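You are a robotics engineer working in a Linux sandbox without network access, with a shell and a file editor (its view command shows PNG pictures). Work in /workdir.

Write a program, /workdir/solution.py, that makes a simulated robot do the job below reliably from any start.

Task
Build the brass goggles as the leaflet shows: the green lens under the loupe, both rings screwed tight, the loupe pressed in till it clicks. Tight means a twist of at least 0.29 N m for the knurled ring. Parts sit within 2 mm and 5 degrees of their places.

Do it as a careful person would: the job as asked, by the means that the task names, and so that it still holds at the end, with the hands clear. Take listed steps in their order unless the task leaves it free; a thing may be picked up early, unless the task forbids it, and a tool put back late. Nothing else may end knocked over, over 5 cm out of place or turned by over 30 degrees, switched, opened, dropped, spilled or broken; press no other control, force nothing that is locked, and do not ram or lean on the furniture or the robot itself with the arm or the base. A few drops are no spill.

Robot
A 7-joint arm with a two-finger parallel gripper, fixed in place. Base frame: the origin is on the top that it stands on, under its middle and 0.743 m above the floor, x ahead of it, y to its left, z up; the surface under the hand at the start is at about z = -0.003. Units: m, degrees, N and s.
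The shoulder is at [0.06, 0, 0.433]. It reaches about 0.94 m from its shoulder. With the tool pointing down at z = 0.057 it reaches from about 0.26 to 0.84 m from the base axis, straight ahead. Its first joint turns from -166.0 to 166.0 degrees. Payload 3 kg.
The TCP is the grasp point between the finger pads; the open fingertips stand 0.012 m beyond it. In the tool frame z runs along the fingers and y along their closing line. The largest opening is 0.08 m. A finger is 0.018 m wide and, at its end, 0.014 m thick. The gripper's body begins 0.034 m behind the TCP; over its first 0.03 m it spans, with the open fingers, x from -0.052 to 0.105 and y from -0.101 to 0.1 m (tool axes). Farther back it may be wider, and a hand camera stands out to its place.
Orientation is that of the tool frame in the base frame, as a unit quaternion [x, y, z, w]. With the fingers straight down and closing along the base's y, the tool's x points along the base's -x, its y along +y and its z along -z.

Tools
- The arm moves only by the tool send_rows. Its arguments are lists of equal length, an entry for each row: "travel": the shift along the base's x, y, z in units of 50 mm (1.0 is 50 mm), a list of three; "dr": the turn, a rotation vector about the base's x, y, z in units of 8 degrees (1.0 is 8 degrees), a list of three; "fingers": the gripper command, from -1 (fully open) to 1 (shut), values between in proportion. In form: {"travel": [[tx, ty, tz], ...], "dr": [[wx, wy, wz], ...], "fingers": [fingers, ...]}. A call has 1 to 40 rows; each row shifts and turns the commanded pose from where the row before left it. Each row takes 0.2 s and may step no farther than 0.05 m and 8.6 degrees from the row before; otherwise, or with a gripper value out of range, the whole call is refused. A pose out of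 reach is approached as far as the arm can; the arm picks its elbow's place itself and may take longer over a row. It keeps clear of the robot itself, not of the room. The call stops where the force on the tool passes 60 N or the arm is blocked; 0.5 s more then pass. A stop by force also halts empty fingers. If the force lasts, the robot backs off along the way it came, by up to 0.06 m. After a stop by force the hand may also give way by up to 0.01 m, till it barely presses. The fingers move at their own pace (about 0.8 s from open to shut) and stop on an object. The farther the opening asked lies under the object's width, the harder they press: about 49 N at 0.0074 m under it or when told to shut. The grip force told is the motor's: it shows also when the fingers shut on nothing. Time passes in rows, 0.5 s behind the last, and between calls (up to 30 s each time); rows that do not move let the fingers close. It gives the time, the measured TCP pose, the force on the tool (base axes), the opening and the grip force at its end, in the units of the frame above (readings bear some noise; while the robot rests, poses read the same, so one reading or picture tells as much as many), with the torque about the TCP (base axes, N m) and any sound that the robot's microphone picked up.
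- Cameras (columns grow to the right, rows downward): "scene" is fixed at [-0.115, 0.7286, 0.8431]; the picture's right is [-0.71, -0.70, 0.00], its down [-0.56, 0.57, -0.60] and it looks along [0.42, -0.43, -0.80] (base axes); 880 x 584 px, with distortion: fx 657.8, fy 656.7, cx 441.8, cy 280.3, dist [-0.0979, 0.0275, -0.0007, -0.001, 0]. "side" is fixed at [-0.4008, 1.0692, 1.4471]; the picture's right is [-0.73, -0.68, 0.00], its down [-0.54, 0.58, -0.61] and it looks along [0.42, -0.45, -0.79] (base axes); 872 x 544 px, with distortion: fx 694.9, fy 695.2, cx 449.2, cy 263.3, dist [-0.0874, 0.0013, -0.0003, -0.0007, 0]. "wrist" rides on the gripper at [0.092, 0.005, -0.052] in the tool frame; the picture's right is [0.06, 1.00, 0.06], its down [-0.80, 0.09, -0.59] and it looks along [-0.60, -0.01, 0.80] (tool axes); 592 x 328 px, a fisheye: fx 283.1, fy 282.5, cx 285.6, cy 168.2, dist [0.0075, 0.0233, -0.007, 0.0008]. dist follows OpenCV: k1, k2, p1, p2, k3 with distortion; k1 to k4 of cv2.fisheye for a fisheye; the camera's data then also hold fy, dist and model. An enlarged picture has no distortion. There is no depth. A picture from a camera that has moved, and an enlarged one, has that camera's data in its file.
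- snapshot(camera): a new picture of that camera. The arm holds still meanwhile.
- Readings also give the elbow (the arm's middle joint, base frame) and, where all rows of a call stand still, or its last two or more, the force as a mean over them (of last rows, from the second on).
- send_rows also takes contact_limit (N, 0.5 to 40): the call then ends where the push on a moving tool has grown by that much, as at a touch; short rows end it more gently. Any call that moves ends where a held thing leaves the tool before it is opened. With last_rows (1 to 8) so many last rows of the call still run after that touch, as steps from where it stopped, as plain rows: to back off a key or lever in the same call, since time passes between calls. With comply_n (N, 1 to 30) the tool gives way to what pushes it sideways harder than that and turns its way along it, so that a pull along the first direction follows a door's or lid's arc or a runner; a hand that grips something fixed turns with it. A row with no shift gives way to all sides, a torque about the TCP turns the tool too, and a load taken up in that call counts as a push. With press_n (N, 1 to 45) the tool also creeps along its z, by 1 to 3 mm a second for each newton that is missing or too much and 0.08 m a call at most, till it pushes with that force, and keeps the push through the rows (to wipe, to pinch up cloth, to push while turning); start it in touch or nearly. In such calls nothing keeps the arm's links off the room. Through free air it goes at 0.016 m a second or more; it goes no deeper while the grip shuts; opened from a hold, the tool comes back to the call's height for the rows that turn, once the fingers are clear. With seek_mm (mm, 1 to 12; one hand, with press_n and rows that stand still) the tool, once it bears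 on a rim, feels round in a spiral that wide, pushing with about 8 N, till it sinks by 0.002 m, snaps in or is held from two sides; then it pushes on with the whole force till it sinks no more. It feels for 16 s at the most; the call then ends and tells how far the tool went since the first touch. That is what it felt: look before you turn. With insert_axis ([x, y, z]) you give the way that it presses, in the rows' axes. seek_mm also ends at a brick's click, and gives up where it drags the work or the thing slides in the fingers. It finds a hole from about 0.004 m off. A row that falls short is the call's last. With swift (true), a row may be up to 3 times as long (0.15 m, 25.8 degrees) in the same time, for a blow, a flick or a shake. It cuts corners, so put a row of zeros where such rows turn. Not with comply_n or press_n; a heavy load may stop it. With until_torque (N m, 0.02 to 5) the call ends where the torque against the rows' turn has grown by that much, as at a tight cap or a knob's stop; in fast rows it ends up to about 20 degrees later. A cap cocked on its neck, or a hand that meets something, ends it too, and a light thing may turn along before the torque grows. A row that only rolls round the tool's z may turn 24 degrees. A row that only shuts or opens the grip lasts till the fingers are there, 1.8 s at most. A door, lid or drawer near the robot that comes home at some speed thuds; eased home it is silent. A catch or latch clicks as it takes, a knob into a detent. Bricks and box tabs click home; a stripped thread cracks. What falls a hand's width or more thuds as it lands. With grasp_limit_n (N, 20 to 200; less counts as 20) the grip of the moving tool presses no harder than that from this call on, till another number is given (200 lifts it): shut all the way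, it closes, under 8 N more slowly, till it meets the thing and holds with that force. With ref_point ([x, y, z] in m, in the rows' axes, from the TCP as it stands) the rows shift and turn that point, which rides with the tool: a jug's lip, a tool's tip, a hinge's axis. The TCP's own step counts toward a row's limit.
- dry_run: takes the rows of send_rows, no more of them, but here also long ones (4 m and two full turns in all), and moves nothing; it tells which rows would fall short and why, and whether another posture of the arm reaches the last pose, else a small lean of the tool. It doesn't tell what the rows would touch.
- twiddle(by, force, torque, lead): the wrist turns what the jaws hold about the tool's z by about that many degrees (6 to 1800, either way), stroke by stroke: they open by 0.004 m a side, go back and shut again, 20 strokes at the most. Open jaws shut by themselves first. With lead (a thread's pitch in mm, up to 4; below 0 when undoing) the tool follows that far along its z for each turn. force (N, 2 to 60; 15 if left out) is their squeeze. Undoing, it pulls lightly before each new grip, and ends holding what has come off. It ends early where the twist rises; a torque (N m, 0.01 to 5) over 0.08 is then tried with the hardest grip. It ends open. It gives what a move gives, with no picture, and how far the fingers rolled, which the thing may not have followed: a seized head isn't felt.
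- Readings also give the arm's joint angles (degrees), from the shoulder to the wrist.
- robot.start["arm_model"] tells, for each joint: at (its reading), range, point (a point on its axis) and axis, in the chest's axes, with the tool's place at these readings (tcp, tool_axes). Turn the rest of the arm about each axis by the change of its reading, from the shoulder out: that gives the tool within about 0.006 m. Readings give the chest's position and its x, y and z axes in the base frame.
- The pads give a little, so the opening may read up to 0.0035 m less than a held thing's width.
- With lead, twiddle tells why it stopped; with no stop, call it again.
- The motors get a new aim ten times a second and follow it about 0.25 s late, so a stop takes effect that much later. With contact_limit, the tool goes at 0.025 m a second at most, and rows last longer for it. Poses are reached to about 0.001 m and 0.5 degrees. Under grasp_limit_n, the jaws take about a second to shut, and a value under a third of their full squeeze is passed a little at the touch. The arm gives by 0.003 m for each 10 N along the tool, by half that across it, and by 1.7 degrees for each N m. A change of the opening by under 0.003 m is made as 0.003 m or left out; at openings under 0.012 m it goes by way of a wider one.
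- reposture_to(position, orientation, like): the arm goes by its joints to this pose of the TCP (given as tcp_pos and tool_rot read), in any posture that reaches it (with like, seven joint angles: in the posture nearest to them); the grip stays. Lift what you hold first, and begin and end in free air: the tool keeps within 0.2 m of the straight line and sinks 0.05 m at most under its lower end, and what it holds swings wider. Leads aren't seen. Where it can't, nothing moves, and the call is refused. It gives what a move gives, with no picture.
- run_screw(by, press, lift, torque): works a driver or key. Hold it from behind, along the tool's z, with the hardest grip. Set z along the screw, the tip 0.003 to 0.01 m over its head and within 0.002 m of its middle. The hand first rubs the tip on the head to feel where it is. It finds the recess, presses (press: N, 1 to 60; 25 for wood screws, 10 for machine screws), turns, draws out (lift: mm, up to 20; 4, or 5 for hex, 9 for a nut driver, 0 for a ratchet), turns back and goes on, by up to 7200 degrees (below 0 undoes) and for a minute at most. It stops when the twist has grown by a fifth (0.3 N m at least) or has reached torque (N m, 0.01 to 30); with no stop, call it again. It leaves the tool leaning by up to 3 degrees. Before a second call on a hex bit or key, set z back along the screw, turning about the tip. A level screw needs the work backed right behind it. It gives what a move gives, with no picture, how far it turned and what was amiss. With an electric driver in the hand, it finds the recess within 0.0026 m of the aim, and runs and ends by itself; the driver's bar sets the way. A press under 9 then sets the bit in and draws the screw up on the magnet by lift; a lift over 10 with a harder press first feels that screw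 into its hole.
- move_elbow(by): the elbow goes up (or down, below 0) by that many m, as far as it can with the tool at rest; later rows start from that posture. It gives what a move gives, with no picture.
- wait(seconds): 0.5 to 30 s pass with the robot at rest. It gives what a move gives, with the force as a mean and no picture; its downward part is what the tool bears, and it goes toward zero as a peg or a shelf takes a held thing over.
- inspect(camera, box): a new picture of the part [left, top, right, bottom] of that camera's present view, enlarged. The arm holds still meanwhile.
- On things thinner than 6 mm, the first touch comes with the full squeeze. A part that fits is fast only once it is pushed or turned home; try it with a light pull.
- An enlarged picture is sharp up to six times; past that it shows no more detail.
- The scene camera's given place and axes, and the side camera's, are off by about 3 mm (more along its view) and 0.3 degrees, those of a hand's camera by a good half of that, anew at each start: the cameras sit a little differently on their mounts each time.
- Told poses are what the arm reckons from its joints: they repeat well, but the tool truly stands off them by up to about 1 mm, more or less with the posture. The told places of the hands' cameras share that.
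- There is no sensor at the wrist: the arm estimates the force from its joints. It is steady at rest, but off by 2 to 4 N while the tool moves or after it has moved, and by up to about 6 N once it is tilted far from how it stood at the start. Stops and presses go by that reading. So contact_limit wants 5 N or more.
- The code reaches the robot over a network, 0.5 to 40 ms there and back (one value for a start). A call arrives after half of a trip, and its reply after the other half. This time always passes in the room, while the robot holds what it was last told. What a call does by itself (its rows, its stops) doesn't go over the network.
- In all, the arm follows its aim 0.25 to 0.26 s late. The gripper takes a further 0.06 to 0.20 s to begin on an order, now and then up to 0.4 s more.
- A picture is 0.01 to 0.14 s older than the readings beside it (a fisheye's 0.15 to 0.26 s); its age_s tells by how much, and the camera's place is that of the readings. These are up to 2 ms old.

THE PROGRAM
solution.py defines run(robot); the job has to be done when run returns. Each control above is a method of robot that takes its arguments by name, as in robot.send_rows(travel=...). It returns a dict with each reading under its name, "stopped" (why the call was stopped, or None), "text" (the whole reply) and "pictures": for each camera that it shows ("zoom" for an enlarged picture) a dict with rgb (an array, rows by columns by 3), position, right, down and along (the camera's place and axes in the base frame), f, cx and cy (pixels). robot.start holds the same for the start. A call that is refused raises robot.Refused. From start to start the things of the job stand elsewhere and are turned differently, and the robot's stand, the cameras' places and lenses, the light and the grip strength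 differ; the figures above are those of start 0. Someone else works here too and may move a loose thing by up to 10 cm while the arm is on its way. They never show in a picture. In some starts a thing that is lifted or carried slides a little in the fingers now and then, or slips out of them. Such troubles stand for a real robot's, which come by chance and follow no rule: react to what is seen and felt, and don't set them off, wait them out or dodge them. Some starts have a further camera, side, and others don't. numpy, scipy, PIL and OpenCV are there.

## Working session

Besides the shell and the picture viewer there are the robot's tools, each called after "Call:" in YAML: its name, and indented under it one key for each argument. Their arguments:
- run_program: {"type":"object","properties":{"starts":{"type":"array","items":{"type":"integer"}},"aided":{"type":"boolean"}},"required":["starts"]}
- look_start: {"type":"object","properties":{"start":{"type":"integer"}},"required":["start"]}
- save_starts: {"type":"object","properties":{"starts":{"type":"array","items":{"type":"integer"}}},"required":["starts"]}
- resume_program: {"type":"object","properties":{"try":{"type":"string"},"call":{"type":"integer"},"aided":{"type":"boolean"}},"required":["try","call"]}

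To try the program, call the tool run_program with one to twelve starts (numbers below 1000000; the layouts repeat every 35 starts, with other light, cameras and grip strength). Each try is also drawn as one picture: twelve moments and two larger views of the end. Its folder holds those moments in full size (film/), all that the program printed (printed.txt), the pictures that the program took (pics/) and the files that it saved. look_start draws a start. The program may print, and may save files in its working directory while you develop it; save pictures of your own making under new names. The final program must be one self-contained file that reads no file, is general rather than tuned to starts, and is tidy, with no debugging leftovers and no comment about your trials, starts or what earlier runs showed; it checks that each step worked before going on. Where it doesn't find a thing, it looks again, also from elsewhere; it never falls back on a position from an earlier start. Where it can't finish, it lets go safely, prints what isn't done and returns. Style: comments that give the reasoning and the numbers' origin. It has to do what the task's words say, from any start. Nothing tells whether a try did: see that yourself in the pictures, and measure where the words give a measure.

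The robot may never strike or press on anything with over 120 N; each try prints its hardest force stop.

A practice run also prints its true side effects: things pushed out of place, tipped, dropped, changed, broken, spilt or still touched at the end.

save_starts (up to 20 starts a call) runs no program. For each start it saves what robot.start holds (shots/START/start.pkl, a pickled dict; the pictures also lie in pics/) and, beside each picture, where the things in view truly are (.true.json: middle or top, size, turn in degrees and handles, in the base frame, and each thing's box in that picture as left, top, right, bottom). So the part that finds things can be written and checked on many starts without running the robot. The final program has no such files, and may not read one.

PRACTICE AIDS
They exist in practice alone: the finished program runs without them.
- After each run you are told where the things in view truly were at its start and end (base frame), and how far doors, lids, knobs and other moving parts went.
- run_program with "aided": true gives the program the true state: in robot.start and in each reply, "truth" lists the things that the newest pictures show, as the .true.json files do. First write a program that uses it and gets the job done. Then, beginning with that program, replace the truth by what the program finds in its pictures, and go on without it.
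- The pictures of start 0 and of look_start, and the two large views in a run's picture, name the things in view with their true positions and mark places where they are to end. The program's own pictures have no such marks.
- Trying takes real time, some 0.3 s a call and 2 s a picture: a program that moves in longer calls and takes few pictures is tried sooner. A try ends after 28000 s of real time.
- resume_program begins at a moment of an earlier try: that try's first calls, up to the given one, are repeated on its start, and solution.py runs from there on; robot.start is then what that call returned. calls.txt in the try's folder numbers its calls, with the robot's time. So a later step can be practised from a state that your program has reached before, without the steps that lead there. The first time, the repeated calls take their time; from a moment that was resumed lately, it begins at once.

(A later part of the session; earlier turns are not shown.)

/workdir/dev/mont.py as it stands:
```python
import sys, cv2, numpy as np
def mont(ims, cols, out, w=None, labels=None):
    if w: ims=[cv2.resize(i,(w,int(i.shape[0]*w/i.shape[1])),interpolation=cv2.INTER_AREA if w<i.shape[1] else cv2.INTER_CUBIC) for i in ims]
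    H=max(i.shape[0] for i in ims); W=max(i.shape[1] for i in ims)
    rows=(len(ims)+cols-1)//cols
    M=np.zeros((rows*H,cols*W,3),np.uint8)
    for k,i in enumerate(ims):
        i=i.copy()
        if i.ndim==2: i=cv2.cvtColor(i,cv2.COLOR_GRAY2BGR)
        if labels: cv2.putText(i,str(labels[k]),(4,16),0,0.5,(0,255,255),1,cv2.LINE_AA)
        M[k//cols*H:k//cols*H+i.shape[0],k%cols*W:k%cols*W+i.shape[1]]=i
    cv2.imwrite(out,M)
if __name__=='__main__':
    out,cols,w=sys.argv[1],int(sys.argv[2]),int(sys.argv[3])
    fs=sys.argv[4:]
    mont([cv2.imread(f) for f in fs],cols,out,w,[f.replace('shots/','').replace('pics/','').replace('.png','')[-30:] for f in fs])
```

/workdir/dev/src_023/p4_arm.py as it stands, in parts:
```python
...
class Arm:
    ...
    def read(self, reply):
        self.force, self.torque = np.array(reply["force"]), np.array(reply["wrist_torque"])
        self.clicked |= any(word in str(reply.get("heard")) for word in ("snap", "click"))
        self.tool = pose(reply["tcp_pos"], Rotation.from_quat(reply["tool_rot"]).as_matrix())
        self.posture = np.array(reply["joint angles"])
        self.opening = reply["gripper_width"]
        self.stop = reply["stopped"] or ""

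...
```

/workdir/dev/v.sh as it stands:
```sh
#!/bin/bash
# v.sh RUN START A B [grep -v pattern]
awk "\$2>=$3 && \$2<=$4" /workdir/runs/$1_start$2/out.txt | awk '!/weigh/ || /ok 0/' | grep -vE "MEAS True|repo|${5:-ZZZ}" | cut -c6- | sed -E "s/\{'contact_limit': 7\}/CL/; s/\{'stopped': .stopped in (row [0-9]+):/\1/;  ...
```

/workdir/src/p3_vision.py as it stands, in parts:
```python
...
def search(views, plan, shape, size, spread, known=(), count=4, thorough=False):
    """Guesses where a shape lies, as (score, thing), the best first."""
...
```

```bash
cd /workdir; cp -r src dev/src_027; python3 dev/sum.py 027 | cut -c1-420; grep -l BUG runs/027_*/out.txt; grep -ho "heard': '[^']*'" runs/027_*/out.txt | sort | uniq -c; python3 dev/mont.py my/m27.png 2 760 runs/027_start300/film/11_*.png runs/027_start303/film/11_*.png runs/027_start305/film/11_*.png runs/027_start326/film/11_*.png
```

```text
027_start300 OK 1516s miss0 low [0.76, 0.78] T0.68 T0.66 snap@434(15.3) rss279 cpu272
027_start301 OK 1861s miss0 low [0.73, 0.74] [@133 red lens has shifted] [@168 first guard has shifted] T0.06 T0.72 T0.56 [@419 noroom] LAY@419 PUT@429 REF@467 snap@526(14.1) rss264 cpu324
027_start302 OK 1727s miss0 low [0.74, 0.76] T0.65 T0.57 [@369 noroom] LAY@369 PUT@380 REF@416 REF@418 snap@472(8.0) rss267 cpu297
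027_start303 OK 1737s miss1 low [0.76, 0.8] T0.80 T0.68 snap@446(18.1) rss291 cpu294
027_start304 OK 1890s miss0 low [0.72, 0.73] [@163 first guard has shifted] [@174 fingers missed the first guard] T0.06 T0.58 T0.56 [@449 noroom] LAY@449 PUT@461 SEEK@513 snap@581(33.9) rss262 cpu322
027_start305 OK 1796s miss2 low [0.75, 0.78] [@129 red lens is no longer where it was] T0.65 T0.00 T0.67 snap@491(-0.8) rss291 cpu334
027_start306 OK 1648s miss1 low [0.77, 0.78] T0.13 T0.57 [@309 second ring is no longer where it was] T0.89 snap@473(0.7) rss268 cpu287
027_start309 OK 1823s miss0 low [0.73, 0.75] [@148 first guard has shifted] T0.15 T0.58 T0.56 [@397 noroom] LAY@397 PUT@408 snap@505(18.1) rss255 cpu300
027_start310 OK 1576s miss0 low [0.75, 0.76] T0.40 T0.62 T0.81 REF@375 snap@427(2.2) rss253 cpu275
027_start326 OK 1763s miss1 low [0.76, 0.78] T0.74 T0.77 [@353 noroom] LAY@353 PUT@364 REF@379 REF@379 REF@379 REF@380 snap@451(9.3) rss277 cpu297
     10 heard': 'snap'
```

View /workdir/my/m27.png

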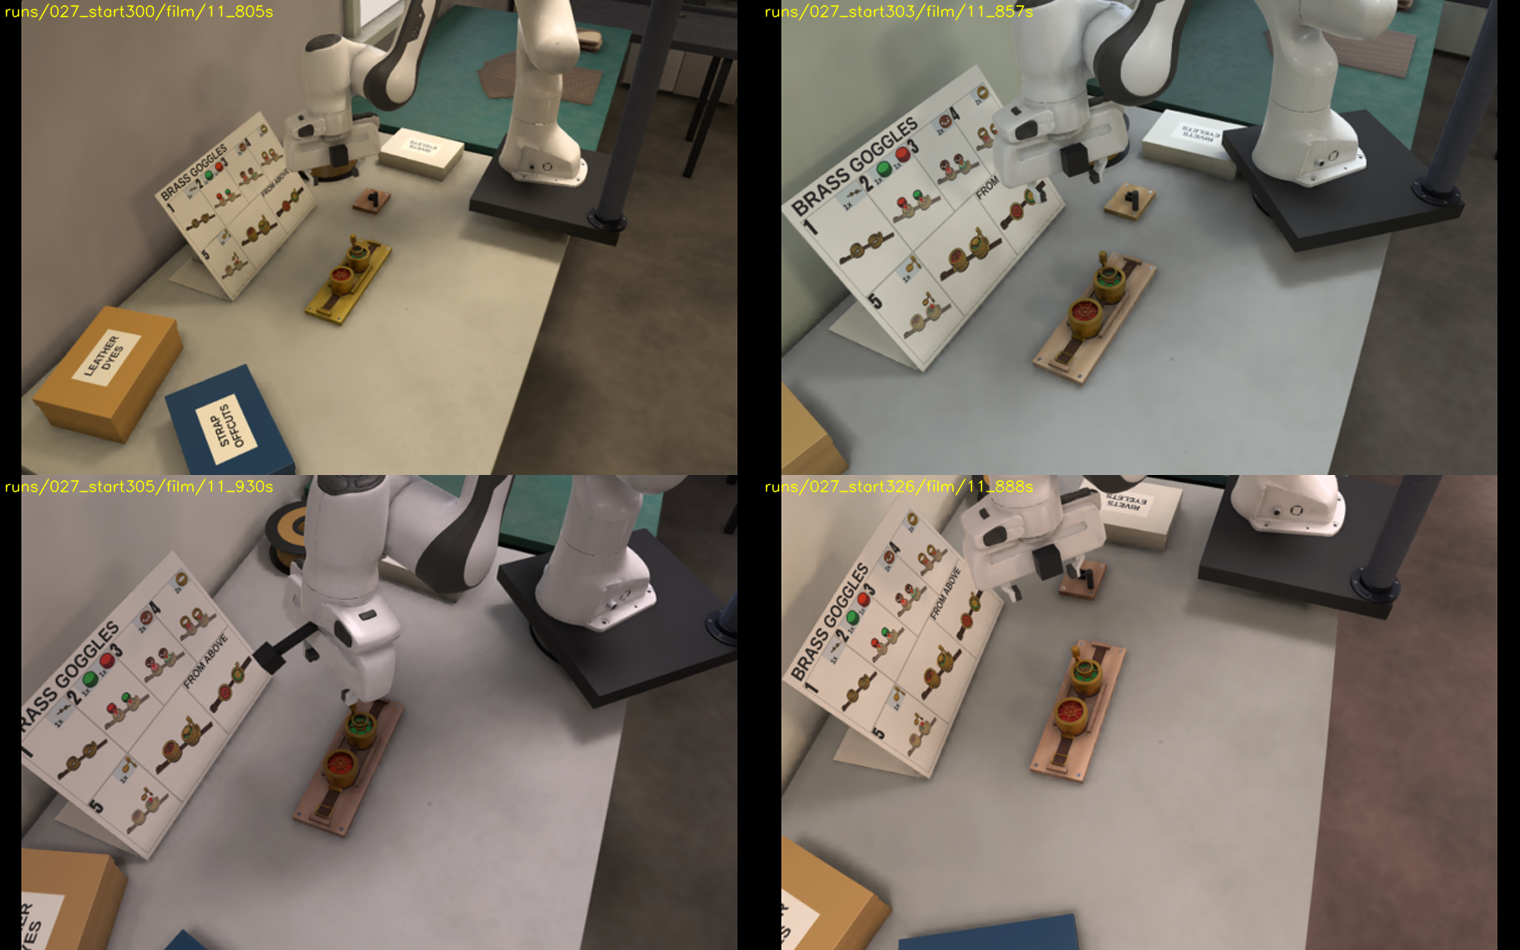

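```bash
cd /workdir && cat src/p*.py > /tmp/final.py && awk 'length>100{print FILENAME": "FNR": "length}' src/p*.py; python3 -m pyflakes /tmp/final.py 2>&1 | head; python3 - <<'E'
import re,ast
s=open('/tmp/final.py').read(); t=ast.parse(s)
names=set()
for n in ast.walk(t):
    if isinstance(n,(ast.FunctionDef,ast.ClassDef)): names.add(n.name)
    if isinstance(n,ast.Name) and isinstance(n.ctx,ast.Store): names.add(n.id)
    if isinstance(n,ast.Attribute) and isinstance(n.ctx,ast.Store): names.add(n.attr)
loads={n.id for n in ast.walk(t) if isinstance(n,ast.Name) and isinstance(n.ctx,ast.Load)}|{n.attr for n in ast.walk(t) if isinstance(n,ast.Attribute) and isinstance(n.ctx,ast.Load)}
print('unused',names-loads)
for f in ast.walk(t):
    if isinstance(f,ast.FunctionDef):
        L={n.id for n in ast.walk(f) if isinstance(n,ast.Name) and isinstance(n.ctx,ast.Load)}
        St={n.id for n in ast.walk(f) if isinstance(n,ast.Name) and isinstance(n.ctx,ast.Store)}|{a.arg for a in f.args.args}
        u=St-L-{'_','self'}
        if u: print(f.name,u)
print([l for l in s.splitlines() if re.search(r'\b(trial|run|start \d|debug|truth|open\(|pickle|print)\b',l)])
E
wc -l /tmp/final.py
```

```text
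python3.13: No module named pyflakes
unused {'_'}
patches {'known', 'shape'}
['    run = np.subtract(end, start)', '    points = start + np.outer((np.arange(count) + 0.5) / count, run)', '    return np.c_[points, np.tile(np.r_[unit(run), radius], (count, 1))]', '        def misses(trial):', '            pairs = zip(matches, pairs_for(trial @ free))', '        changes, share = settle(lambda trial: as_seen(views, start, trial),', '    def pairs_for(trial):', '        camera.error = pose(trial[-6:-3]) @ turn(trial[-3:])', '        return pads + as_seen(frame_views, frame, trial)', '        print, and the wall that it stands against is put up behind its ridge."""', '                print(f"Stopped because {reasons[-1]}. Not done:",', '        print("The goggles are built.")', 'def run(robot):']
1896 /tmp/final.py
```

Call:
run_program:
  starts: [307,308,311,312,313,314,315,316,317,318]

```text
start 307: the program ran to its end; ended at 971 s after 518 calls; force stops 0; side effects: none; picture: runs/028_start307/film.png
truly, at the start (base frame, m): red lens middle [-0.008, 0.506, 0.001], turned 111.0 degrees; lens guard middle [0.116, 0.549, -0.001], turned -67.0 degrees; green lens middle [0.216, 0.161, 0.001], turned 4.0 degrees; lens guard middle [0.123, 0.408, -0.001], turned 57.0 degrees; knurled ring middle [0.285, 0.454, 0.003], turned -162.0 degrees; knurled ring middle [0.347, 0.349, 0.003], turned -7.0 degrees; clip-on loupe middle [0.374, 0.237, 0.004], turned -141.0 degrees; goggle frame middle [0.213, 0.454, 0.017], turned -85.0 degrees
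truly, at the end (base frame, m): red lens middle [0.208, 0.49, 0.03], turned 93.0 degrees; lens guard middle [0.207, 0.49, 0.035], turned -85.0 degrees; green lens middle [0.214, 0.419, 0.03], turned 125.0 degrees; lens guard middle [0.214, 0.419, 0.035], turned 36.0 degrees; knurled ring middle [0.214, 0.419, 0.034], turned 41.0 degrees; knurled ring middle [0.207, 0.49, 0.034], turned -149.0 degrees; clip-on loupe middle [0.224, 0.411, 0.037], turned -85.0 degrees; goggle frame middle [0.213, 0.455, 0.017], turned -85.0 degrees; leaflet middle [0.49, 0.516, 0.121], turned -83.0 degrees; offcut box middle [0.17, 0.905, 0.023], turned -16.0 degrees
The goggles are built.

start 308: the program ran to its end; ended at 883 s after 472 calls; force stops 0; side effects: none; picture: runs/028_start308/film.png
truly, at the start (base frame, m): red lens middle [0.19, 0.477, 0.007], turned -145.0 degrees; lens guard middle [0.194, 0.366, 0.005], turned -49.0 degrees; green lens middle [0.263, 0.223, 0.007], turned 102.0 degrees; lens guard middle [0.368, 0.408, 0.005], turned -23.0 degrees; knurled ring middle [0.335, 0.751, 0.009], turned -115.0 degrees; knurled ring middle [0.367, 0.588, 0.009], turned 40.0 degrees; clip-on loupe middle [0.336, 0.02, 0.01], turned -63.0 degrees
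truly, at the end (base frame, m): red lens middle [0.298, 0.46, 0.037], turned -155.0 degrees; lens guard middle [0.294, 0.384, 0.043], turned -33.0 degrees; green lens middle [0.294, 0.384, 0.037], turned -141.0 degrees; lens guard middle [0.298, 0.46, 0.043], turned -34.0 degrees; knurled ring middle [0.298, 0.46, 0.042], turned 32.0 degrees; knurled ring middle [0.294, 0.384, 0.042], turned -165.0 degrees; clip-on loupe middle [0.302, 0.374, 0.045], turned -92.0 degrees; goggle frame middle [0.299, 0.422, 0.024], turned -93.0 degrees; leaflet middle [0.586, 0.435, 0.139], turned -91.0 degrees
The goggles are built.

start 311: the program ran to its end; ended at 954 s after 499 calls; force stops 0; side effects: none; picture: runs/028_start311/film.png
truly, at the start (base frame, m): red lens middle [0.527, 0.239, 0.004], turned 102.0 degrees; lens guard middle [0.184, -0.045, 0.001], turned 36.0 degrees; green lens middle [0.61, 0.116, 0.004], turned -62.0 degrees; lens guard middle [0.527, 0.019, 0.001], turned 97.0 degrees; knurled ring middle [0.418, 0.316, 0.006], turned -159.0 degrees; knurled ring middle [0.712, 0.108, 0.006], turned 99.0 degrees; clip-on loupe middle [0.24, -0.207, 0.011], turned 1.0 degrees; leaflet middle [0.584, -0.163, 0.12], turned -130.0 degrees; gold filament spool middle [0.365, -0.451, 0.026], turned -158.0 degrees; rivet box middle [0.113, -0.308, 0.023], turned -39.0 degrees; goggle frame middle [0.437, 0.089, 0.022], turned -133.0 degrees
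truly, at the end (base frame, m): red lens middle [0.461, 0.118, 0.035], turned 92.0 degrees; lens guard middle [0.461, 0.118, 0.041], turned -68.0 degrees; green lens middle [0.407, 0.062, 0.035], turned -73.0 degrees; lens guard middle [0.407, 0.063, 0.041], turned 166.0 degrees; knurled ring middle [0.407, 0.062, 0.039], turned -53.0 degrees; knurled ring middle [0.461, 0.118, 0.039], turned -108.0 degrees; clip-on loupe middle [0.407, 0.049, 0.043], turned -135.0 degrees; goggle frame middle [0.436, 0.088, 0.022], turned -134.0 degrees; leaflet middle [0.584, -0.163, 0.12], turned -130.0 degrees
The goggles are built.

start 312: the program ran to its end; ended at 946 s after 516 calls; force stops 0; side effects: none; picture: runs/028_start312/film.png
truly, at the start (base frame, m): red lens middle [0.038, -0.326, 0.008], turned -125.0 degrees; lens guard middle [0.154, -0.638, 0.005], turned 136.0 degrees; green lens middle [0.474, -0.574, 0.008], turned -99.0 degrees; lens guard middle [-0.006, -0.565, 0.005], turned -153.0 degrees; knurled ring middle [0.322, -0.774, 0.009], turned 106.0 degrees; knurled ring middle [0.06, -0.598, 0.009], turned 42.0 degrees; clip-on loupe middle [0.127, -0.33, 0.01], turned -19.0 degrees; goggle frame middle [0.199, -0.547, 0.026], turned 139.0 degrees
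truly, at the end (base frame, m): red lens middle [0.233, -0.572, 0.04], turned -31.0 degrees; lens guard middle [0.171, -0.518, 0.046], turned 139.0 degrees; green lens middle [0.171, -0.518, 0.04], turned -134.0 degrees; lens guard middle [0.233, -0.572, 0.046], turned -102.0 degrees; knurled ring middle [0.233, -0.572, 0.045], turned -111.0 degrees; knurled ring middle [0.171, -0.518, 0.045], turned 93.0 degrees; clip-on loupe middle [0.157, -0.519, 0.048], turned 139.0 degrees; goggle frame middle [0.2, -0.547, 0.026], turned 139.0 degrees; leaflet middle [-0.026, -0.742, 0.133], turned 136.0 degrees
The goggles are built.

start 313: the program ran to its end; ended at 914 s after 470 calls; force stops 0; side effects: none; picture: runs/028_start313/film.png
truly, at the start (base frame, m): red lens middle [0.312, 0.757, 0.001], turned 125.0 degrees; lens guard middle [0.434, 0.727, -0.002], turned -13.0 degrees; green lens middle [0.461, 0.59, 0.001], turned -137.0 degrees; lens guard middle [0.237, 0.39, -0.002], turned -96.0 degrees; knurled ring middle [0.227, 0.608, 0.002], turned -70.0 degrees; knurled ring middle [0.454, 0.37, 0.002], turned 105.0 degrees; clip-on loupe middle [0.283, 0.292, 0.003], turned 26.0 degrees
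truly, at the end (base frame, m): red lens middle [0.335, 0.552, 0.029], turned 113.0 degrees; lens guard middle [0.334, 0.552, 0.035], turned -35.0 degrees; green lens middle [0.329, 0.48, 0.029], turned -129.0 degrees; lens guard middle [0.329, 0.48, 0.035], turned -94.0 degrees; knurled ring middle [0.329, 0.48, 0.033], turned 136.0 degrees; knurled ring middle [0.334, 0.552, 0.033], turned -18.0 degrees; clip-on loupe middle [0.337, 0.47, 0.037], turned -95.0 degrees; goggle frame middle [0.335, 0.516, 0.017], turned -94.0 degrees; leaflet middle [0.626, 0.473, 0.127], turned -96.0 degrees
The goggles are built.

start 314: the program ran to its end; ended at 879 s after 482 calls; force stops 0; side effects: none; picture: runs/028_start314/film.png
truly, at the start (base frame, m): red lens middle [0.23, 0.653, -0.001], turned 180.0 degrees; lens guard middle [0.217, 0.419, -0.004], turned -9.0 degrees; green lens middle [0.262, 0.353, -0.001], turned 18.0 degrees; lens guard middle [0.416, 0.246, -0.004], turned 131.0 degrees; knurled ring middle [0.451, 0.464, 0.001], turned 110.0 degrees; knurled ring middle [0.189, 0.351, 0.001], turned 143.0 degrees; clip-on loupe middle [0.352, 0.051, 0.009], turned -109.0 degrees; goggle frame middle [0.343, 0.381, 0.017], turned -95.0 degrees; leaflet middle [0.638, 0.321, 0.12], turned -94.0 degrees
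truly, at the end (base frame, m): red lens middle [0.343, 0.421, 0.031], turned 161.0 degrees; lens guard middle [0.335, 0.341, 0.036], turned -33.0 degrees; green lens middle [0.336, 0.341, 0.031], turned 12.0 degrees; lens guard middle [0.344, 0.42, 0.036], turned 144.0 degrees; knurled ring middle [0.343, 0.421, 0.035], turned -133.0 degrees; knurled ring middle [0.336, 0.341, 0.035], turned -130.0 degrees; clip-on loupe middle [0.345, 0.331, 0.039], turned -97.0 degrees; goggle frame middle [0.342, 0.381, 0.017], turned -96.0 degrees; leaflet middle [0.638, 0.321, 0.12], turned -94.0 degrees
The goggles are built.

start 315: the program ran to its end; ended at 896 s after 495 calls; force stops 0; side effects: none; picture: runs/028_start315/film.png
truly, at the start (base frame, m): red lens middle [0.151, 0.378, 0.005], turned -117.0 degrees; lens guard middle [0.151, 0.482, 0.003], turned -40.0 degrees; green lens middle [0.285, 0.625, 0.005], turned -166.0 degrees; lens guard middle [0.255, 0.128, 0.003], turned 128.0 degrees; knurled ring middle [0.371, 0.475, 0.007], turned 155.0 degrees; knurled ring middle [0.362, 0.376, 0.007], turned 155.0 degrees; clip-on loupe middle [0.344, 0.123, 0.016], turned 169.0 degrees; gold filament spool middle [0.603, -0.013, 0.027], turned -89.0 degrees; rivet box middle [0.374, -0.119, 0.021], turned 14.0 degrees; leaflet middle [0.52, 0.476, 0.139], turned -85.0 degrees; goggle frame middle [0.282, 0.386, 0.023], turned -86.0 degrees
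truly, at the end (base frame, m): red lens middle [0.276, 0.426, 0.036], turned -140.0 degrees; lens guard middle [0.281, 0.347, 0.042], turned -86.0 degrees; green lens middle [0.281, 0.347, 0.036], turned -171.0 degrees; lens guard middle [0.277, 0.426, 0.042], turned -146.0 degrees; knurled ring middle [0.276, 0.425, 0.041], turned -171.0 degrees; knurled ring middle [0.281, 0.347, 0.041], turned -175.0 degrees; clip-on loupe middle [0.292, 0.338, 0.045], turned -88.0 degrees; goggle frame middle [0.282, 0.386, 0.023], turned -86.0 degrees; leaflet middle [0.52, 0.476, 0.139], turned -85.0 degrees
The goggles are built.

start 316: the program ran to its end; ended at 886 s after 513 calls; force stops 0; side effects: none; picture: runs/028_start316/film.png
truly, at the start (base frame, m): 
truly, at the end (base frame, m): red lens middle [0.307, 0.468, 0.036], turned 109.0 degrees; lens guard middle [0.414, 0.376, -0.002], turned 99.0 degrees; green lens middle [0.301, 0.389, 0.035], turned 62.0 degrees; lens guard middle [0.4, 0.29, -0.002], turned -46.0 degrees; knurled ring middle [0.223, 0.744, 0.003], turned 64.0 degrees; knurled ring middle [0.356, 0.029, 0.003], turned -94.0 degrees; clip-on loupe middle [0.397, 0.096, 0.012], turned 1.0 degrees; goggle frame middle [0.307, 0.428, 0.019], turned -94.0 degrees; leaflet middle [0.605, 0.391, 0.131], turned -97.0 degrees
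Stopped because the red lens does not go into its seat. Not done: set the red lens in its cup; put a guard over the green lens; put a guard over the red lens; screw a ring over the green lens; screw a ring over the red lens; click the loupe in; take the hand away

start 317: the program ran to its end; ended at 863 s after 457 calls; force stops 0; side effects: none; picture: runs/028_start317/film.png
truly, at the start (base frame, m): red lens middle [0.0, -0.204, 0.001], turned 128.0 degrees; lens guard middle [0.187, -0.559, -0.001], turned -58.0 degrees; green lens middle [0.102, -0.789, 0.001], turned -59.0 degrees; lens guard middle [0.175, -0.369, -0.001], turned 122.0 degrees; knurled ring middle [0.287, -0.679, 0.003], turned 63.0 degrees; knurled ring middle [-0.164, -0.521, 0.003], turned 163.0 degrees; clip-on loupe middle [0.133, -0.456, 0.004], turned 61.0 degrees; goggle frame middle [0.088, -0.581, 0.018], turned 132.0 degrees
truly, at the end (base frame, m): red lens middle [0.116, -0.608, 0.031], turned 41.0 degrees; lens guard middle [0.116, -0.608, 0.037], turned -48.0 degrees; green lens middle [0.066, -0.551, 0.031], turned -60.0 degrees; lens guard middle [0.066, -0.551, 0.037], turned 71.0 degrees; knurled ring middle [0.066, -0.551, 0.036], turned -59.0 degrees; knurled ring middle [0.116, -0.608, 0.036], turned 91.0 degrees; clip-on loupe middle [0.053, -0.55, 0.039], turned 133.0 degrees; goggle frame middle [0.089, -0.581, 0.018], turned 132.0 degrees; leaflet middle [-0.076, -0.84, 0.117], turned 138.0 degrees
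The goggles are built.

start 318: the program ran to its end; ended at 1024 s after 552 calls; force stops 1, the hardest at 60 N; side effects: none; picture: runs/028_start318/film.png
truly, at the start (base frame, m): red lens middle [0.266, 0.206, -0.001], turned -68.0 degrees; lens guard middle [0.398, 0.403, -0.003], turned 167.0 degrees; green lens middle [0.24, 0.321, -0.001], turned 100.0 degrees; lens guard middle [0.363, 0.555, -0.003], turned -172.0 degrees; knurled ring middle [0.298, 0.737, 0.001], turned 68.0 degrees; knurled ring middle [0.104, 0.48, 0.001], turned -71.0 degrees; clip-on loupe middle [0.373, 0.535, 0.005], turned -153.0 degrees; goggle frame middle [0.285, 0.488, 0.015], turned -93.0 degrees
truly, at the end (base frame, m): red lens middle [0.283, 0.524, 0.028], turned 40.0 degrees; lens guard middle [0.28, 0.453, 0.033], turned -155.0 degrees; green lens middle [0.28, 0.453, 0.028], turned 104.0 degrees; lens guard middle [0.284, 0.524, 0.033], turned -155.0 degrees; knurled ring middle [0.284, 0.524, 0.032], turned -41.0 degrees; knurled ring middle [0.28, 0.453, 0.032], turned 172.0 degrees; clip-on loupe middle [0.288, 0.443, 0.035], turned -93.0 degrees; goggle frame middle [0.285, 0.488, 0.015], turned -93.0 degrees; leaflet middle [0.562, 0.433, 0.129], turned -92.0 degrees
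The goggles are built.
```

```bash
cd /workdir && python3 dev/sum.py 028 | cut -c1-420; grep -l BUG runs/028_*/out.txt; grep -ho "heard': '[^']*'" runs/028_*/out.txt | sort | uniq -c
```

```text
028_start307 OK 1952s miss0 low [0.76, 0.76] T0.64 T0.05 T0.58 [@390 noroom] LAY@390 PUT@400 REF@494 snap@506(9.7) rss263 cpu336
028_start308 OK 1795s miss0 low [0.73, 0.76] T0.86 T0.65 snap@461(8.2) rss267 cpu287
028_start311 OK 1904s miss2 low [0.73, 0.78] REF@222 T0.65 T0.57 snap@487(11.3) rss286 cpu316
028_start312 OK 1919s miss0 low [0.69, 0.78] T0.58 [@290 noroom] LAY@290 PUT@301 T0.65 snap@505(36.4) rss293 cpu336
028_start313 OK 1856s miss0 low [0.72, 0.73] [@169 noroom] LAY@169 [@176 met second guard] T0.60 T0.58 REF@410 snap@458(0.4) rss258 cpu310
028_start314 OK 1738s miss1 low [0.66, 0.76] T0.62 T0.56 [@367 noroom] LAY@367 PUT@377 REF@412 snap@470(23.9) rss293 cpu318
028_start315 OK 1831s miss1 low [0.73, 0.79] T0.59 T0.57 [@379 noroom] LAY@379 PUT@390 snap@484(20.0) rss275 cpu296
028_start316 Stopped because the red lens does not go into its seat. Not  1586s miss24 low [0.62, 0.7] [@177 part slipped out of the fingers] [@278 red lens does not go into its seat] rss281 cpu361
028_start317 OK 1836s miss0 low [0.73, 0.75] T0.70 T0.61 SEEK@407 snap@446(7.6) rss286 cpu303
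028_start318 OK 1925s miss2 low [0.71, 0.74] [@187 noroom] LAY@187 PUT@197 REF@243 T0.57 [@384 second ring is no longer where it was] T0.01 T0.71 snap@540(6.8) rss270 cpu342
      9 heard': 'snap'
```

```bash
cd /workdir; dev/v.sh 028 316 30 215 "jaws p" | grep -v "no room" | cut -c1-135 | head -90
```

```text
 45 SEARCH goggle frame 0.76[302 423 29] 0.69[303 424 23] 0.41[358 64 7] 0.40[302 355 15]
 45 ROOM 22786
 67 CAL 0.76 goggle frame [302.4 423.7 0.4] tilt0.0 yaw-93.8 s1.0289 [ 0. -0.2 1.6] [ 0.3 -0.8 -0.6]
 67 FIT#1 0.81 goggle frame [304.4 428. -8.1] tilt0.0 yaw-94.2 d [ 2. 4.3 -8.2] r [ 0. 0. -0.4]
 67 FIT#2 0.69 goggle frame [304.4 428. -8.2] tilt0.0 yaw85.8 d [ 2. 4.2 -8.3] r [ 0. 0. -0.4]
 67 FIT#3 0.83 goggle frame [304.8 427.7 -7.9] tilt0.4 yaw-94.2 d [ 0.2 -0.2 0.2] r [-0.2 -0.4 0. ]
 67 FIT#4 0.84 goggle frame [305.1 428.3 -8.3] tilt0.1 yaw-94.3 d [ 0.6 0.2 -0.1] r [ 0. -0.1 -0.1]
 67 FIT#5 0.86 goggle frame [304.1 427.9 -8.7] tilt0.1 yaw-94.2 d [-0.4 -0. -0.6] r [-0.1 -0.1 -0. ]
 67 FIT#6 0.83 goggle frame [304.2 428. -8.2] tilt0.1 yaw-94.2 d [-0.1 0.1 -0.1] r [-0.1 0.1 -0. ]
 67 FIT#7 0.83 goggle frame [303.9 427.7 -8. ] tilt0.2 yaw-94.1 d [-0.6 -0.2 0.2] r [-0.2 -0.1 0.1]
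 67 FIT#8 0.80 goggle frame [304.9 428. -7.6] tilt0.3 yaw-94.2 d [0.3 0.1 0.6] r [-0.1 -0.3 0. ]
 67 CAL 0.81 goggle frame [304.4 428. -7.8] tilt0.0 yaw-94.1 s1.0405 [-0.1 -0.3 1.7] [-0.4 -0.3 -1.2]
 67 SEARCH loupe stand 0.74[366 132 12] 0.53[365 131 14] 0.23[ 578 -102 13] 0.23[375 111 12]
 77 FIT#9 0.91 loupe stand [367.7 132.3 -7.7] tilt0.1 yaw-94.2 d [0.9 0.3 0.3] r [-0.1 -0.1 0.4]
 77 SEARCH green lens 0.88[421 476 3] 0.30[935 601 12] 0.12[ 648 -398 8]
 77 SEARCH red lens 0.94[270 212 -1]
 77 SEARCH knurled ring 0.92[355 27 3] 0.90[224 742 3] 0.76[220 727 18] 0.43[564 -19 21]
 77 SEARCH knurled ring 0.90[224 741 3] 0.77[220 727 17] 0.44[ 515 -171 24] 0.44[567 -19 23]
 77 SEARCH lens guard 0.85[400 288 0] 0.83[413 373 0] 0.59[517 787 16] 0.46[572 -22 19]
 77 SEARCH lens guard 0.83[414 374 -1] 0.58[516 786 16] 0.46[572 -22 17] 0.44[526 814 19]
 77 SEARCH loupe 0.37[404 72 4] 0.36[406 80 27] 0.34[411 106 10] 0.31[513 776 -1]
 86 FIT#10 0.21 loupe [370.8 76.9 3.7] tilt92.0 yaw86.2 d [ 3.2 2.1 -1.9] r [-3.8 20.4 2. ]
 86 MEAS False 0.21 loupe
 86 SEARCH loupe 0.28[416 108 4] 0.28[416 100 10] 0.24[413 88 -2] 0.23[417 126 19]
 95 FIT#11 0.24 loupe [384.2 106. 48.1] tilt136.8 yaw169.8 d [-6.9 5.5 -6.4] r [-17.2 -8.1 5.4]
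 95 MEAS False 0.24 loupe
 95 SEARCH loupe 0.31[412 103 5] 0.25[404 66 12] 0.24[424 132 3] 0.22[419 71 25]
 95 FIT#12 0.38 loupe [414.9 66.9 -5.4] tilt80.5 yaw-172.7 d [-0.1 0.6 -4.2] r [-1.8 10.4 4.1]
 95 MEAS False 0.38 loupe
105 FIT#13 0.36 loupe [397.2 74. 24. ] tilt116.4 yaw164.3 d [-4.8 -0.2 -3.2] r [16.4 4.2 -7. ]
105 MEAS False 0.36 loupe
105 SEARCH loupe 0.31[417 102 7] 0.31[415 82 -5] 0.30[414 81 -3] 0.28[417 100 9]
105 FIT#14 0.42 loupe [413.2 66.4 -4.2] tilt78.8 yaw-178.9 d [-3.3 1.1 -4.1] r [1.3 1.9 7. ]
105 MEAS False 0.42 loupe
105 FIT#15 0.29 loupe [415.2 124.8 -11.1] tilt84.6 yaw178.5 d [-0.9 5.5 -2.3] r [-5.7 -7. 4.9]
105 MEAS False 0.29 loupe
122 FIT#16 0.19 loupe [544.1 758.4 -9. ] tilt90.2 yaw62.2 d [-2.2 -1. -7.8] r [ 5.4 -1.4 -3.8]
122 MEAS False 0.19 loupe
122 SEARCH loupe 0.24[484 813 28] 0.23[485 818 25] 0.18[507 770 8] 0.17[504 764 3]
135 FIT#17 0.33 loupe [405.8 98.8 50.8] tilt154.9 yaw-135.3 d [ 1.8 6.7 -8.3] r [10.4 5.3 9.8]
135 MEAS False 0.33 loupe
135 SEARCH loupe 0.50[413 102 -1] 0.31[413 88 -1] 0.30[402 74 19] 0.30[406 73 8]
135 FIT#18 0.70 loupe [413.9 65.8 -1.8] tilt89.4 yaw-177.8 d [-0.7 0.5 -0.2] r [2.1 6.7 0.5]
135 ROOM 14002
135 STEP make_room
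135 STEP mount green lens 0
140 FIT#19 0.88 green lens [422.5 478. -8.3] tilt0.2 yaw0.4 d [ 1.2 1.9 -3.1] r [-0.2 0. -0. ]
141 jaws p [421.8 476.4 81.1] F [0.1, -0.5, 3.0] w48.9/0 
142 [ 1.2 1.9 -60. ] r0 CL p [422.3 478.3 20.8] F [-0.2, -0.3, 2.3] w48.9/0 
143 [ 0. 0. -8.1] r0 CL p [422.7 478.8 12.9] F [-0.2, -1.4, 1.4] w48.9/0 
144 jaws {'grasp_limit_n': 35} p [422.7 478.8 12.9] F [-0.2, -1.3, 1.3] w38.2/37 
145 [ 0. 0.2 40. ] r0 p [422.5 478.1 53.2] F [0.6, 0.0, 1.3] w38.2/37 
147 FIT#20 0.88 green lens [421.8 477.9 31.4] tilt0.3 yaw0.4 d [-0.7 -0.2 -0.5] r [-0. 0.3 -0. ]
150 FIT#21 0.91 goggle frame [304.2 428.1 -7.6] tilt0.0 yaw-94.4 d [-0.3 0.1 0.2] r [ 0. 0. -0.2]
152 FIT#22 0.90 green lens [302. 388.9 54. ] tilt0.2 yaw5.7 d [ 0. 0. -0.2] r [ 0.1 -0.2 -0. ]
153 [ -0.5 0.1 -18.9] r-0 CL p [302. 388.8 56.1] F [-0.7, -0.4, 2.2] w38.2/37 
154 [ 0. 0. -12.3] r0 CL p [302.3 389.1 44.5] F [0.1, -0.7, 2.1] w38.2/37 
155 jaws p [302.3 389.1 44.5] F [-0.1, -0.9, 1.6] w48.1/0 
156 [ 0. 0. 50.] r0 p [301.7 388.7 94.4] F [1.8, 0.3, 2.1] w48.1/0 
157 jaws p [301.8 388.8 94.4] F [1.8, 0.3, 2.2] w80.1/0 
163 FIT#23 0.86 goggle frame [304.3 428. -8. ] tilt0.0 yaw-93.9 d [ 0.2 -0.1 -0.4] r [0. 0. 0.4]
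163 FIT#24 0.85 green lens [302.1 388.8 23.3] tilt0.1 yaw5.8 d [ 0.2 -0.2 -0.2] r [-0.1 -0.1 0. ]
163 AT green lens True [-0.3 0.4 0. ] tilt0.1
163 STEP mount red lens 1
167 FIT#25 0.85 red lens [271.1 214. -7.6] tilt0.6 yaw2.6 d [0.7 1.5 2.1] r [-0.3 -0.4 -0. ]
168 jaws p [270.7 212.7 76.4] F [1.5, 0.7, 3.2] Tz -0.23 w50.2/0 
169 [ 0.7 1.5 -54.8] r0 CL p [272. 214.1 21.8] F [0.7, 1.1, 0.6] w50.2/0 
170 [ 0. 0. -8.1] r0 CL p [270.9 214.6 13.1] F [1.0, 0.9, 1.0] w50.2/0 
171 jaws {'grasp_limit_n': 35} p [270.9 214.7 13. ] F [1.0, 0.9, 1.1] w38.0/30 
172 [-0.3 0.2 40. ] r0 p [270.8 214.3 53.3] F [1.3, -0.5, 0.3] w38.0/32 
174 FIT#26 0.90 red lens [271.4 214.2 32.7] tilt0.4 yaw2.7 d [ 0.5 -0. 0.6] r [0.3 0.2 0. ]
177 SETBACK the part slipped out of the fingers
179 jaws p [307.2 468. 110.3] F [0.7, 0.9, -0.4] Tz -0.24 w10.7/0 
180 jaws p [307.2 468. 110.2] F [0.7, 1.0, -0.3] Tz -0.23 w80.1/0 
180 STEP mount red lens 1
189 SEARCH red lens 
198 FIT#27 0.12 red lens [300.9 459.5 93.4] tilt14.0 yaw101.9 d [-4.9 -7.4 3.4] r [-9.1 10.9 -5. ]
198 MEAS False 0.12 red lens
198 SEARCH red lens 0.38[287 434 30] 0.36[341 430 28] 0.35[272 430 30] 0.35[288 440 30]
198 FIT#28 0.36 red lens [296.2 432.2 30.1] tilt87.1 yaw78.1 d [ 0.2 -1.3 0.2] r [-3.1 0.2 -0.7]
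198 MEAS False 0.36 red lens
198 FIT#29 0.26 red lens [349.6 429.5 25.1] tilt77.5 yaw12.8 d [ 0.1 -0.5 -1.6] r [-3.1 0.8 0. ]
198 MEAS False 0.26 red lens
198 FIT#30 0.25 red lens [264.9 435.9 25.1] tilt90.9 yaw-87.1 d [ 0.6 5. -5.6] r [ 1.6 -3.2 -0.6]
198 MEAS False 0.25 red lens
198 FIT#31 0.34 red lens [296.7 439.8 29.2] tilt87.0 yaw72.0 d [ 0.2 -0.4 -0.6] r [ 0.4 0.3 -0.4]
198 MEAS False 0.34 red lens
198 FIT#32 0.27 red lens [262.9 446.8 16.2] tilt97.4 yaw73.3 d [ -2.6 2. -11.9] r [-28.5 7.9 -2. ]
198 MEAS False 0.27 red lens
207 FIT#33 0.39 red lens [312.2 470. 14.7] tilt6.8 yaw103.1 d [ 4.5 5. -5.7] r [ 4.8 -4.5 -3.3]
```

```bash
cd /workdir && grep -n "stopped" runs/028_start318/out.txt | grep -v TOUCH | cut -c1-260; echo; dev/v.sh 028 313 165 180 "jaws p" | grep -v "no room"
```

```text
186: 891 213 send t401 [ 0.  0. -4.] r0 {'contact_limit': 7} p [ 67.8 325.4  16.3] F [0.6, 0.2, -1.8] Tz 0.08 w3.6/67  {'stopped': 'stopped in row 3: the force on the tool passed its limit at 60 N (the readings are from after the stop)
328:1183 353 send t662 [ 0.   0.  -0.5] r-170 {'until_torque': 0.35} p [281.2 452.4  42.3] F [2.7, 1.8, 0.7] Tz -0.13 w48.1/16  {'stopped': 'stopped in row 20: the torque grew by the amount asked
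427:1342 444 send t815 [ 0.   0.  -0.7] r-170 {'until_torque': 0.35} p [283.8 524.6  42.1] F [-0.1, -0.8, -0.7] Tz 0.25 w47.9/16  {'stopped': 'stopped in row 10: the torque grew by the amount asked
474:1522 490 send t907 [0. 0. 0.] r-170 {'until_torque': 0.35} p [283.4 524.3  42.3] F [-2.7, -0.5, -0.4] Tz -0.16 w48.5/19  {'stopped': 'stopped in row 6: the torque grew by the amount asked

169 FIT#28 0.88 goggle frame [331.9 515.3 -7.3] tilt0.0 yaw-93.7 d [0. 0.3 0.1] r [0. 0. 0.]
169 FIT#29 0.93 lens guard [329.3 479.6 28.7] tilt0.0 yaw26.5 d [ 0.4 0.2 -0. ] r [ 0.2 -0. -0. ]
169 FIT#30 0.78 lens guard [329.4 479.5 38.7] tilt179.6 yaw26.5 d [ 0.1 -0. -0.5] r [ 0.2 -0.3 0. ]
169 AT first guard True [-0.5 -0.2 -0.3] tilt0.0
169 STEP mount second guard 1
169 STEP mount red lens 1 8
169 AT red lens True [ 0. 0.1 -0.2] tilt0.2
169 weigh 2592 ok 0
169 STEP lay_out second guard
173 FIT#31 0.89 lens guard [434.2 726.7 -7.6] tilt0.4 yaw7.4 d [ 0.3 4. -1.8] r [-0.2 -0.3 0. ]
173 FIT#32 0.67 lens guard [434.1 726.7 2.3] tilt178.3 yaw7.4 d [-0. -0.2 -0.5] r [-1.3 -0.3 -0. ]
174 jaws p [424.6 710.4 71.4] F [1.3, -1.0, 1.3] w51.6/0 
175 [ 9.9 16.4 -56.4] r0 CL p [433.5 727. 16.1] F [2.0, -0.4, 0.7] w51.6/0 
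176 [ 1.4 1.8 -7.8] r0 CL p [433.4 725.5 10.1] F [0.6, 0.2, 0.2] w51.6/0 
176 SETBACK the fingers met something on their way to the second guard
178 jaws p [433.4 725.4 10. ] F [0.6, 0.2, 0.2] w51.6/0 
179 [ 0. 0. 50.] r0 p [434.2 726.3 59.2] F [0.9, -0.5, -0.7] w51.6/0 
180 jaws p [434.2 726.4 59.4] F [1.0, -0.4, -0.8] w79.6/0 
180 STEP mount second guard 1
```

```bash
cd /workdir && dev/v.sh 028 316 207 330 "jaws p|MEAS|SEARCH" | grep -v "no room" | awk '!(/FIT/ && $3<0.5)' | cut -c1-125 | head -75; dev/v.sh 028 316 330 520 | grep -E "SETBACK|AT " | grep -v "no room"; echo; dev/v.sh 028 318 197 226 "jaws p" | grep -v "no room" | cut -c1-125
```

```text
226 FIT#43 0.62 red lens [302.6 389.4 19.3] tilt3.5 yaw110.7 d [ 0.3 -2.1 -1. ] r [-1.4 -3.1 4.5]
226 ROOM 13973
229 FIT#44 0.78 red lens [300.8 388.2 19.3] tilt4.0 yaw110.9 d [-1.6 -0.8 -0.1] r [-2.4 1.5 0. ]
230 jaws p [329.5 394.8 106.8] F [0.4, -0.1, 0.5] w49.9/0 
231 [-14.1 -3.5 -55.5] r-0 CL p [315.1 390.9 51.7] F [0.5, -0.5, 1.3] w49.9/0 
232 [-1.8 -0.4 -7.9] r0 CL p [313.1 390.5 43.3] F [1.8, -1.8, 2.1] w49.9/0 
233 jaws {'grasp_limit_n': 35} p [313.5 391. 44.1] F [1.6, -1.0, 2.6] w37.7/37 
234 [-1.2 2.5 39.9] r0 p [312. 393. 83.8] F [1.0, -0.7, 0.3] w37.7/37 
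236 FIT#45 0.88 red lens [300.4 391.4 63.3] tilt0.7 yaw110.7 d [0.7 0. 3.5] r [ 2.8 1.4 -0.1]
239 FIT#46 0.79 goggle frame [303.4 428.4 -7.8] tilt0.0 yaw-94.5 d [-0.9 0.4 0.1] r [ 0. 0. -0.6]
241 FIT#47 0.86 red lens [307.6 467.8 55.1] tilt0.2 yaw116.1 d [-0.2 0.3 -0. ] r [-0.1 -0.4 0. ]
242 [ -0.5 0.4 -18.9] r-0 CL p [318.8 470.3 75. ] F [0.2, 0.0, 1.4] w37.7/37 row 1 TOUCH
243 [-0.4 0.1 0.5] r-0 p [318.9 470.3 75. ] F [0.1, 0.1, 1.1] w37.7/37 
246 FIT#48 0.84 goggle frame [304.4 428.3 -8. ] tilt0.0 yaw-93.3 d [ 0.9 -0.2 -0.1] r [0. 0. 1.2]
248 FIT#49 0.87 red lens [307.4 468.3 54.9] tilt0.4 yaw106.3 d [ 0.4 0.2 -0.2] r [-0.1 -0.2 -0. ]
249 [ 0.2 -0.1 -19.2] r0 CL p [319.2 469. 75.1] F [0.0, -1.3, 1.7] w37.7/37 row 1 TOUCH
250 [-0.4 -0.8 0.2] r-0 p [318.2 467.6 75. ] F [0.4, -0.6, -0.2] w37.7/36 
253 FIT#50 0.84 goggle frame [305.1 428.4 -8.2] tilt0.0 yaw-92.6 d [ 0.8 0.1 -0.2] r [0. 0. 0.7]
255 FIT#51 0.86 red lens [307.1 468. 54.5] tilt0.3 yaw116.2 d [ 0.3 0.2 -0.3] r [-0.1 0.1 -0. ]
256 [ 0.3 0.1 -19.2] r-0 CL p [319.2 470.6 74.8] F [0.1, -0.1, 2.3] w37.7/37 row 1 TOUCH
257 [-0.4 -0.1 0.2] r-0 p [318. 470.2 75.1] F [0.8, -0.4, 1.6] w37.7/37 
260 FIT#52 0.82 goggle frame [304.1 428.3 -7.6] tilt0.0 yaw-93.8 d [-1. -0.1 0.6] r [ 0. 0. -1.2]
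262 FIT#53 0.87 red lens [307. 468.4 54.9] tilt0.0 yaw126.0 d [-0.1 0.1 0.2] r [ 0.1 -0.1 0. ]
263 [ -0.1 -0.2 -18.4] r-0 CL p [318.6 473.1 74.9] F [0.8, -1.1, 2.6] w37.7/37 row 1 TOUCH
264 [-0.6 -0.8 0.7] r-0 p [317.8 472.5 74.9] F [0.9, -0.5, 1.7] w37.7/37 
267 FIT#54 0.81 goggle frame [304.5 428.5 -8.2] tilt0.0 yaw-93.4 d [ 0.4 0.2 -0.5] r [0. 0. 0.4]
269 FIT#55 0.87 red lens [307.2 468.1 55.4] tilt0.2 yaw116.1 d [ 0.1 0. -0.1] r [-0.2 -0.1 -0. ]
270 [ 0.1 0.3 -19.5] r0 CL p [318.8 470.5 74.6] F [-1.0, -1.7, 3.0] w37.7/37 row 1 TOUCH
271 [-0. 0.1 0.5] r0 p [318.9 470.5 74.6] F [-1.0, -1.7, 2.8] w37.7/37 
274 FIT#56 0.87 goggle frame [304.7 428.5 -8.2] tilt0.0 yaw-93.7 d [ 0.2 -0.1 0. ] r [ 0. 0. -0.3]
276 FIT#57 0.90 red lens [307.7 468.1 54.7] tilt0.0 yaw145.7 d [ 0.3 -0.2 0.3] r [-0.1 -0.1 -0. ]
277 [ 0.4 -0.1 -19.1] r0 CL p [316.9 476.7 74.6] F [1.9, -1.1, 1.3] Tz -0.2 w37.7/37 row 1 TOUCH
278 [-0.6 -0.6 0.4] r0 p [316. 476.1 74.7] F [1.8, -1.0, 0.6] Tz -0.24 w37.7/37 
278 SETBACK the red lens does not go into its seat
281 [ 0. 0. -30.] r0 CL p [313.4 390.8 44.3] F [1.0, -0.2, 3.0] w37.7/37 
282 jaws p [313.7 390.9 43.2] F [0.7, -0.8, 1.7] w47.6/0 
283 [ 0. 0. 50.] r0 p [313. 390.6 93.4] F [-0.3, 0.3, 1.1] w47.6/0 
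284 jaws p [313. 390.7 93.4] F [-0.4, 0.3, 1.3] w79.6/0 
284 STEP mount red lens 1
302 FIT#58 0.83 red lens [302.2 389.5 23.5] tilt0.3 yaw95.7 d [ 0.6 0.3 -0.4] r [ 0.4 1.2 -15.4]
302 ROOM 13973
306 FIT#59 0.84 red lens [302.8 389.4 23.6] tilt0.2 yaw95.7 d [ 0.6 -0.1 0.1] r [0.1 0.1 0. ]
307 jaws p [302.4 390.6 110. ] F [1.5, -0.8, 1.2] w49.7/0 
308 [ 0.8 -0.4 -56.8] r0 CL p [302.9 389.5 52.3] F [-0.6, 1.4, 1.9] w49.7/0 
309 [ 0. -0. -8.1] r0 CL p [303.3 389.6 44.4] F [0.9, -0.1, 0.6] w49.7/0 
310 jaws {'grasp_limit_n': 35} p [302.8 389.3 44.2] F [-1.4, -2.0, 1.1] w38.0/30 
311 [-0. 0.1 40. ] r0 p [303. 389.7 84.5] F [0.4, -0.2, 1.4] w38.0/31 
313 FIT#60 0.87 red lens [302.9 389.7 63.8] tilt0.4 yaw95.6 d [-0.1 0.1 0.5] r [ 0.1 -0.4 0. ]
316 FIT#61 0.74 goggle frame [304.5 428.4 -7.8] tilt0.0 yaw-94.0 d [-0.2 -0.1 0.3] r [ 0. 0. -0.3]
318 FIT#62 0.88 red lens [307.5 468.1 55. ] tilt0.4 yaw-154.0 d [-0.4 -0.1 -0.4] r [-0.3 -0.3 -0.1]
319 [ 0.3 0.1 -18.4] r-0 CL p [308.1 469. 75.8] F [1.1, -1.0, 1.1] w38.0/30 row 1 TOUCH
320 [-0.4 -0.6 0.3] r0 p [307.1 468.1 75.8] F [0.3, 0.6, 1.2] w38.0/30 
323 FIT#63 0.73 goggle frame [303.7 428.4 -7.6] tilt0.0 yaw-95.5 d [-0.8 0. 0.2] r [ 0. 0. -1.5]
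325 FIT#64 0.90 red lens [307.9 468.4 54.9] tilt0.2 yaw166.2 d [ 0.3 -0. 0.2] r [-0.1 0.2 0. ]
326 [ 0.2 -0. -18.8] r-0 CL p [308.2 468.8 75.6] F [1.2, 0.7, 4.8] w38.0/30 row 1 TOUCH
327 [-0.1 -0.8 -0.8] r-0 p [308.3 468. 75.6] F [0.6, 1.6, 6.3] w38.0/30 
330 FIT#65 0.74 goggle frame [302.9 428.4 -6.7] tilt0.0 yaw-96.0 d [-0.8 -0. 0.9] r [ 0. 0. -0.5]
355 SETBACK the red lens does not go into its seat
431 SETBACK the red lens does not go into its seat
507 SETBACK the red lens does not go into its seat

197 FIT#35 0.55 loupe [347.3 555.1 50.2] tilt101.7 yaw16.4 d [-0.2 0.3 -0. ] r [-0.1 0.2 0.2]
197 FIT#36 0.67 loupe [351.6 555.2 51.4] tilt103.5 yaw11.0 d [ 1.3 -0.1 0.2] r [ 1.7 0.4 -4.9]
197 STEP put_down 90
202 FIT#37 0.60 loupe [118.1 310.4 17.9] tilt90.2 yaw-150.9 d [ 1.3 0.7 -2.1] r [-1.4 2.1 -1. ]
203 [ -1.8 -1.6 -18.5] r1 CL p [ 70.4 324.6 16.3] F [-0.1, -0.4, 0.8] Tz 0.25 w3.6/67 
204 [ 0. 0. -4.] r0 CL p [ 70.5 324.4 16.1] F [-0.5, -0.2, 0.6] Tz 0.24 w3.6/67 row 3 TOUCH
205 [ 0. 0.1 -1. ] r0 p [ 70.5 324.5 16.1] F [-0.9, -0.9, 4.9] Tz 0.24 w3.6/67 
206 [ 0. 0.1 -1. ] r0 p [ 70.5 324.5 16.1] F [-1.1, -1.4, 7.9] Tz 0.24 w3.6/67 
207 [-0. -0.1 2. ] r0 p [ 70.6 324.6 16.1] F [-0.5, 0.0, 0.7] Tz 0.26 w3.6/68 
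208 [ 0.1 0.3 18.9] r0 p [ 70.7 324.8 35. ] F [1.0, -0.5, -0.2] w3.6/67 
211 FIT#38 0.62 loupe [119. 311.8 15.5] tilt86.2 yaw-149.0 d [ 1.8 0.9 -2.1] r [3.2 2. 0.2]
212 [ -2.5 -0. -17.3] r-0 CL p [ 68.6 324.9 18. ] F [-1.0, 1.0, -0.9] Tz 0.31 w3.6/67 
213 [ 0. 0. -4.] r0 CL p [ 67.8 325.4 16.3] F [0.6, 0.2, -1.8] w3.6/67 row 3 the force on the tool passed its limit at 60 N (
214 [ 0.1 -0.2 -0.8] r0 p [ 67.9 325.2 16.1] F [-1.1, 1.9, 2.9] w3.6/67 {'stops so far': '1, the hardest at 60 N'}
215 [ 0.1 -0.2 -0.8] r0 p [ 68. 325.2 16.1] F [-0.9, 1.7, 2.8] w3.6/67 {'stops so far': '1, the hardest at 60 N'}
216 [ 0.1 -0.2 -0.8] r0 p [ 68. 325.1 16.1] F [-1.5, 1.2, 6.3] w3.6/67 {'stops so far': '1, the hardest at 60 N'}
217 [-0.1 0.4 2.3] r-0 p [ 68.2 325. 16.1] F [-0.4, -0.2, -0.4] w3.6/67 {'stops so far': '1, the hardest at 60 N'}
218 jaws p [ 68.2 324.9 16. ] F [-0.2, -0.4, -0.5] w13.7/0 {'stops so far': '1, the hardest at 60 N'}
219 [ 0. 0. 50.] r0 p [ 68.4 324.7 65.7] F [-0.6, -1.2, -0.7] w13.7/0 {'stops so far': '1, the hardest at 60 N'}
220 jaws p [ 68.5 325. 66.1] F [-1.2, -1.2, -1.1] w80.0/0 {'stops so far': '1, the hardest at 60 N'}
```

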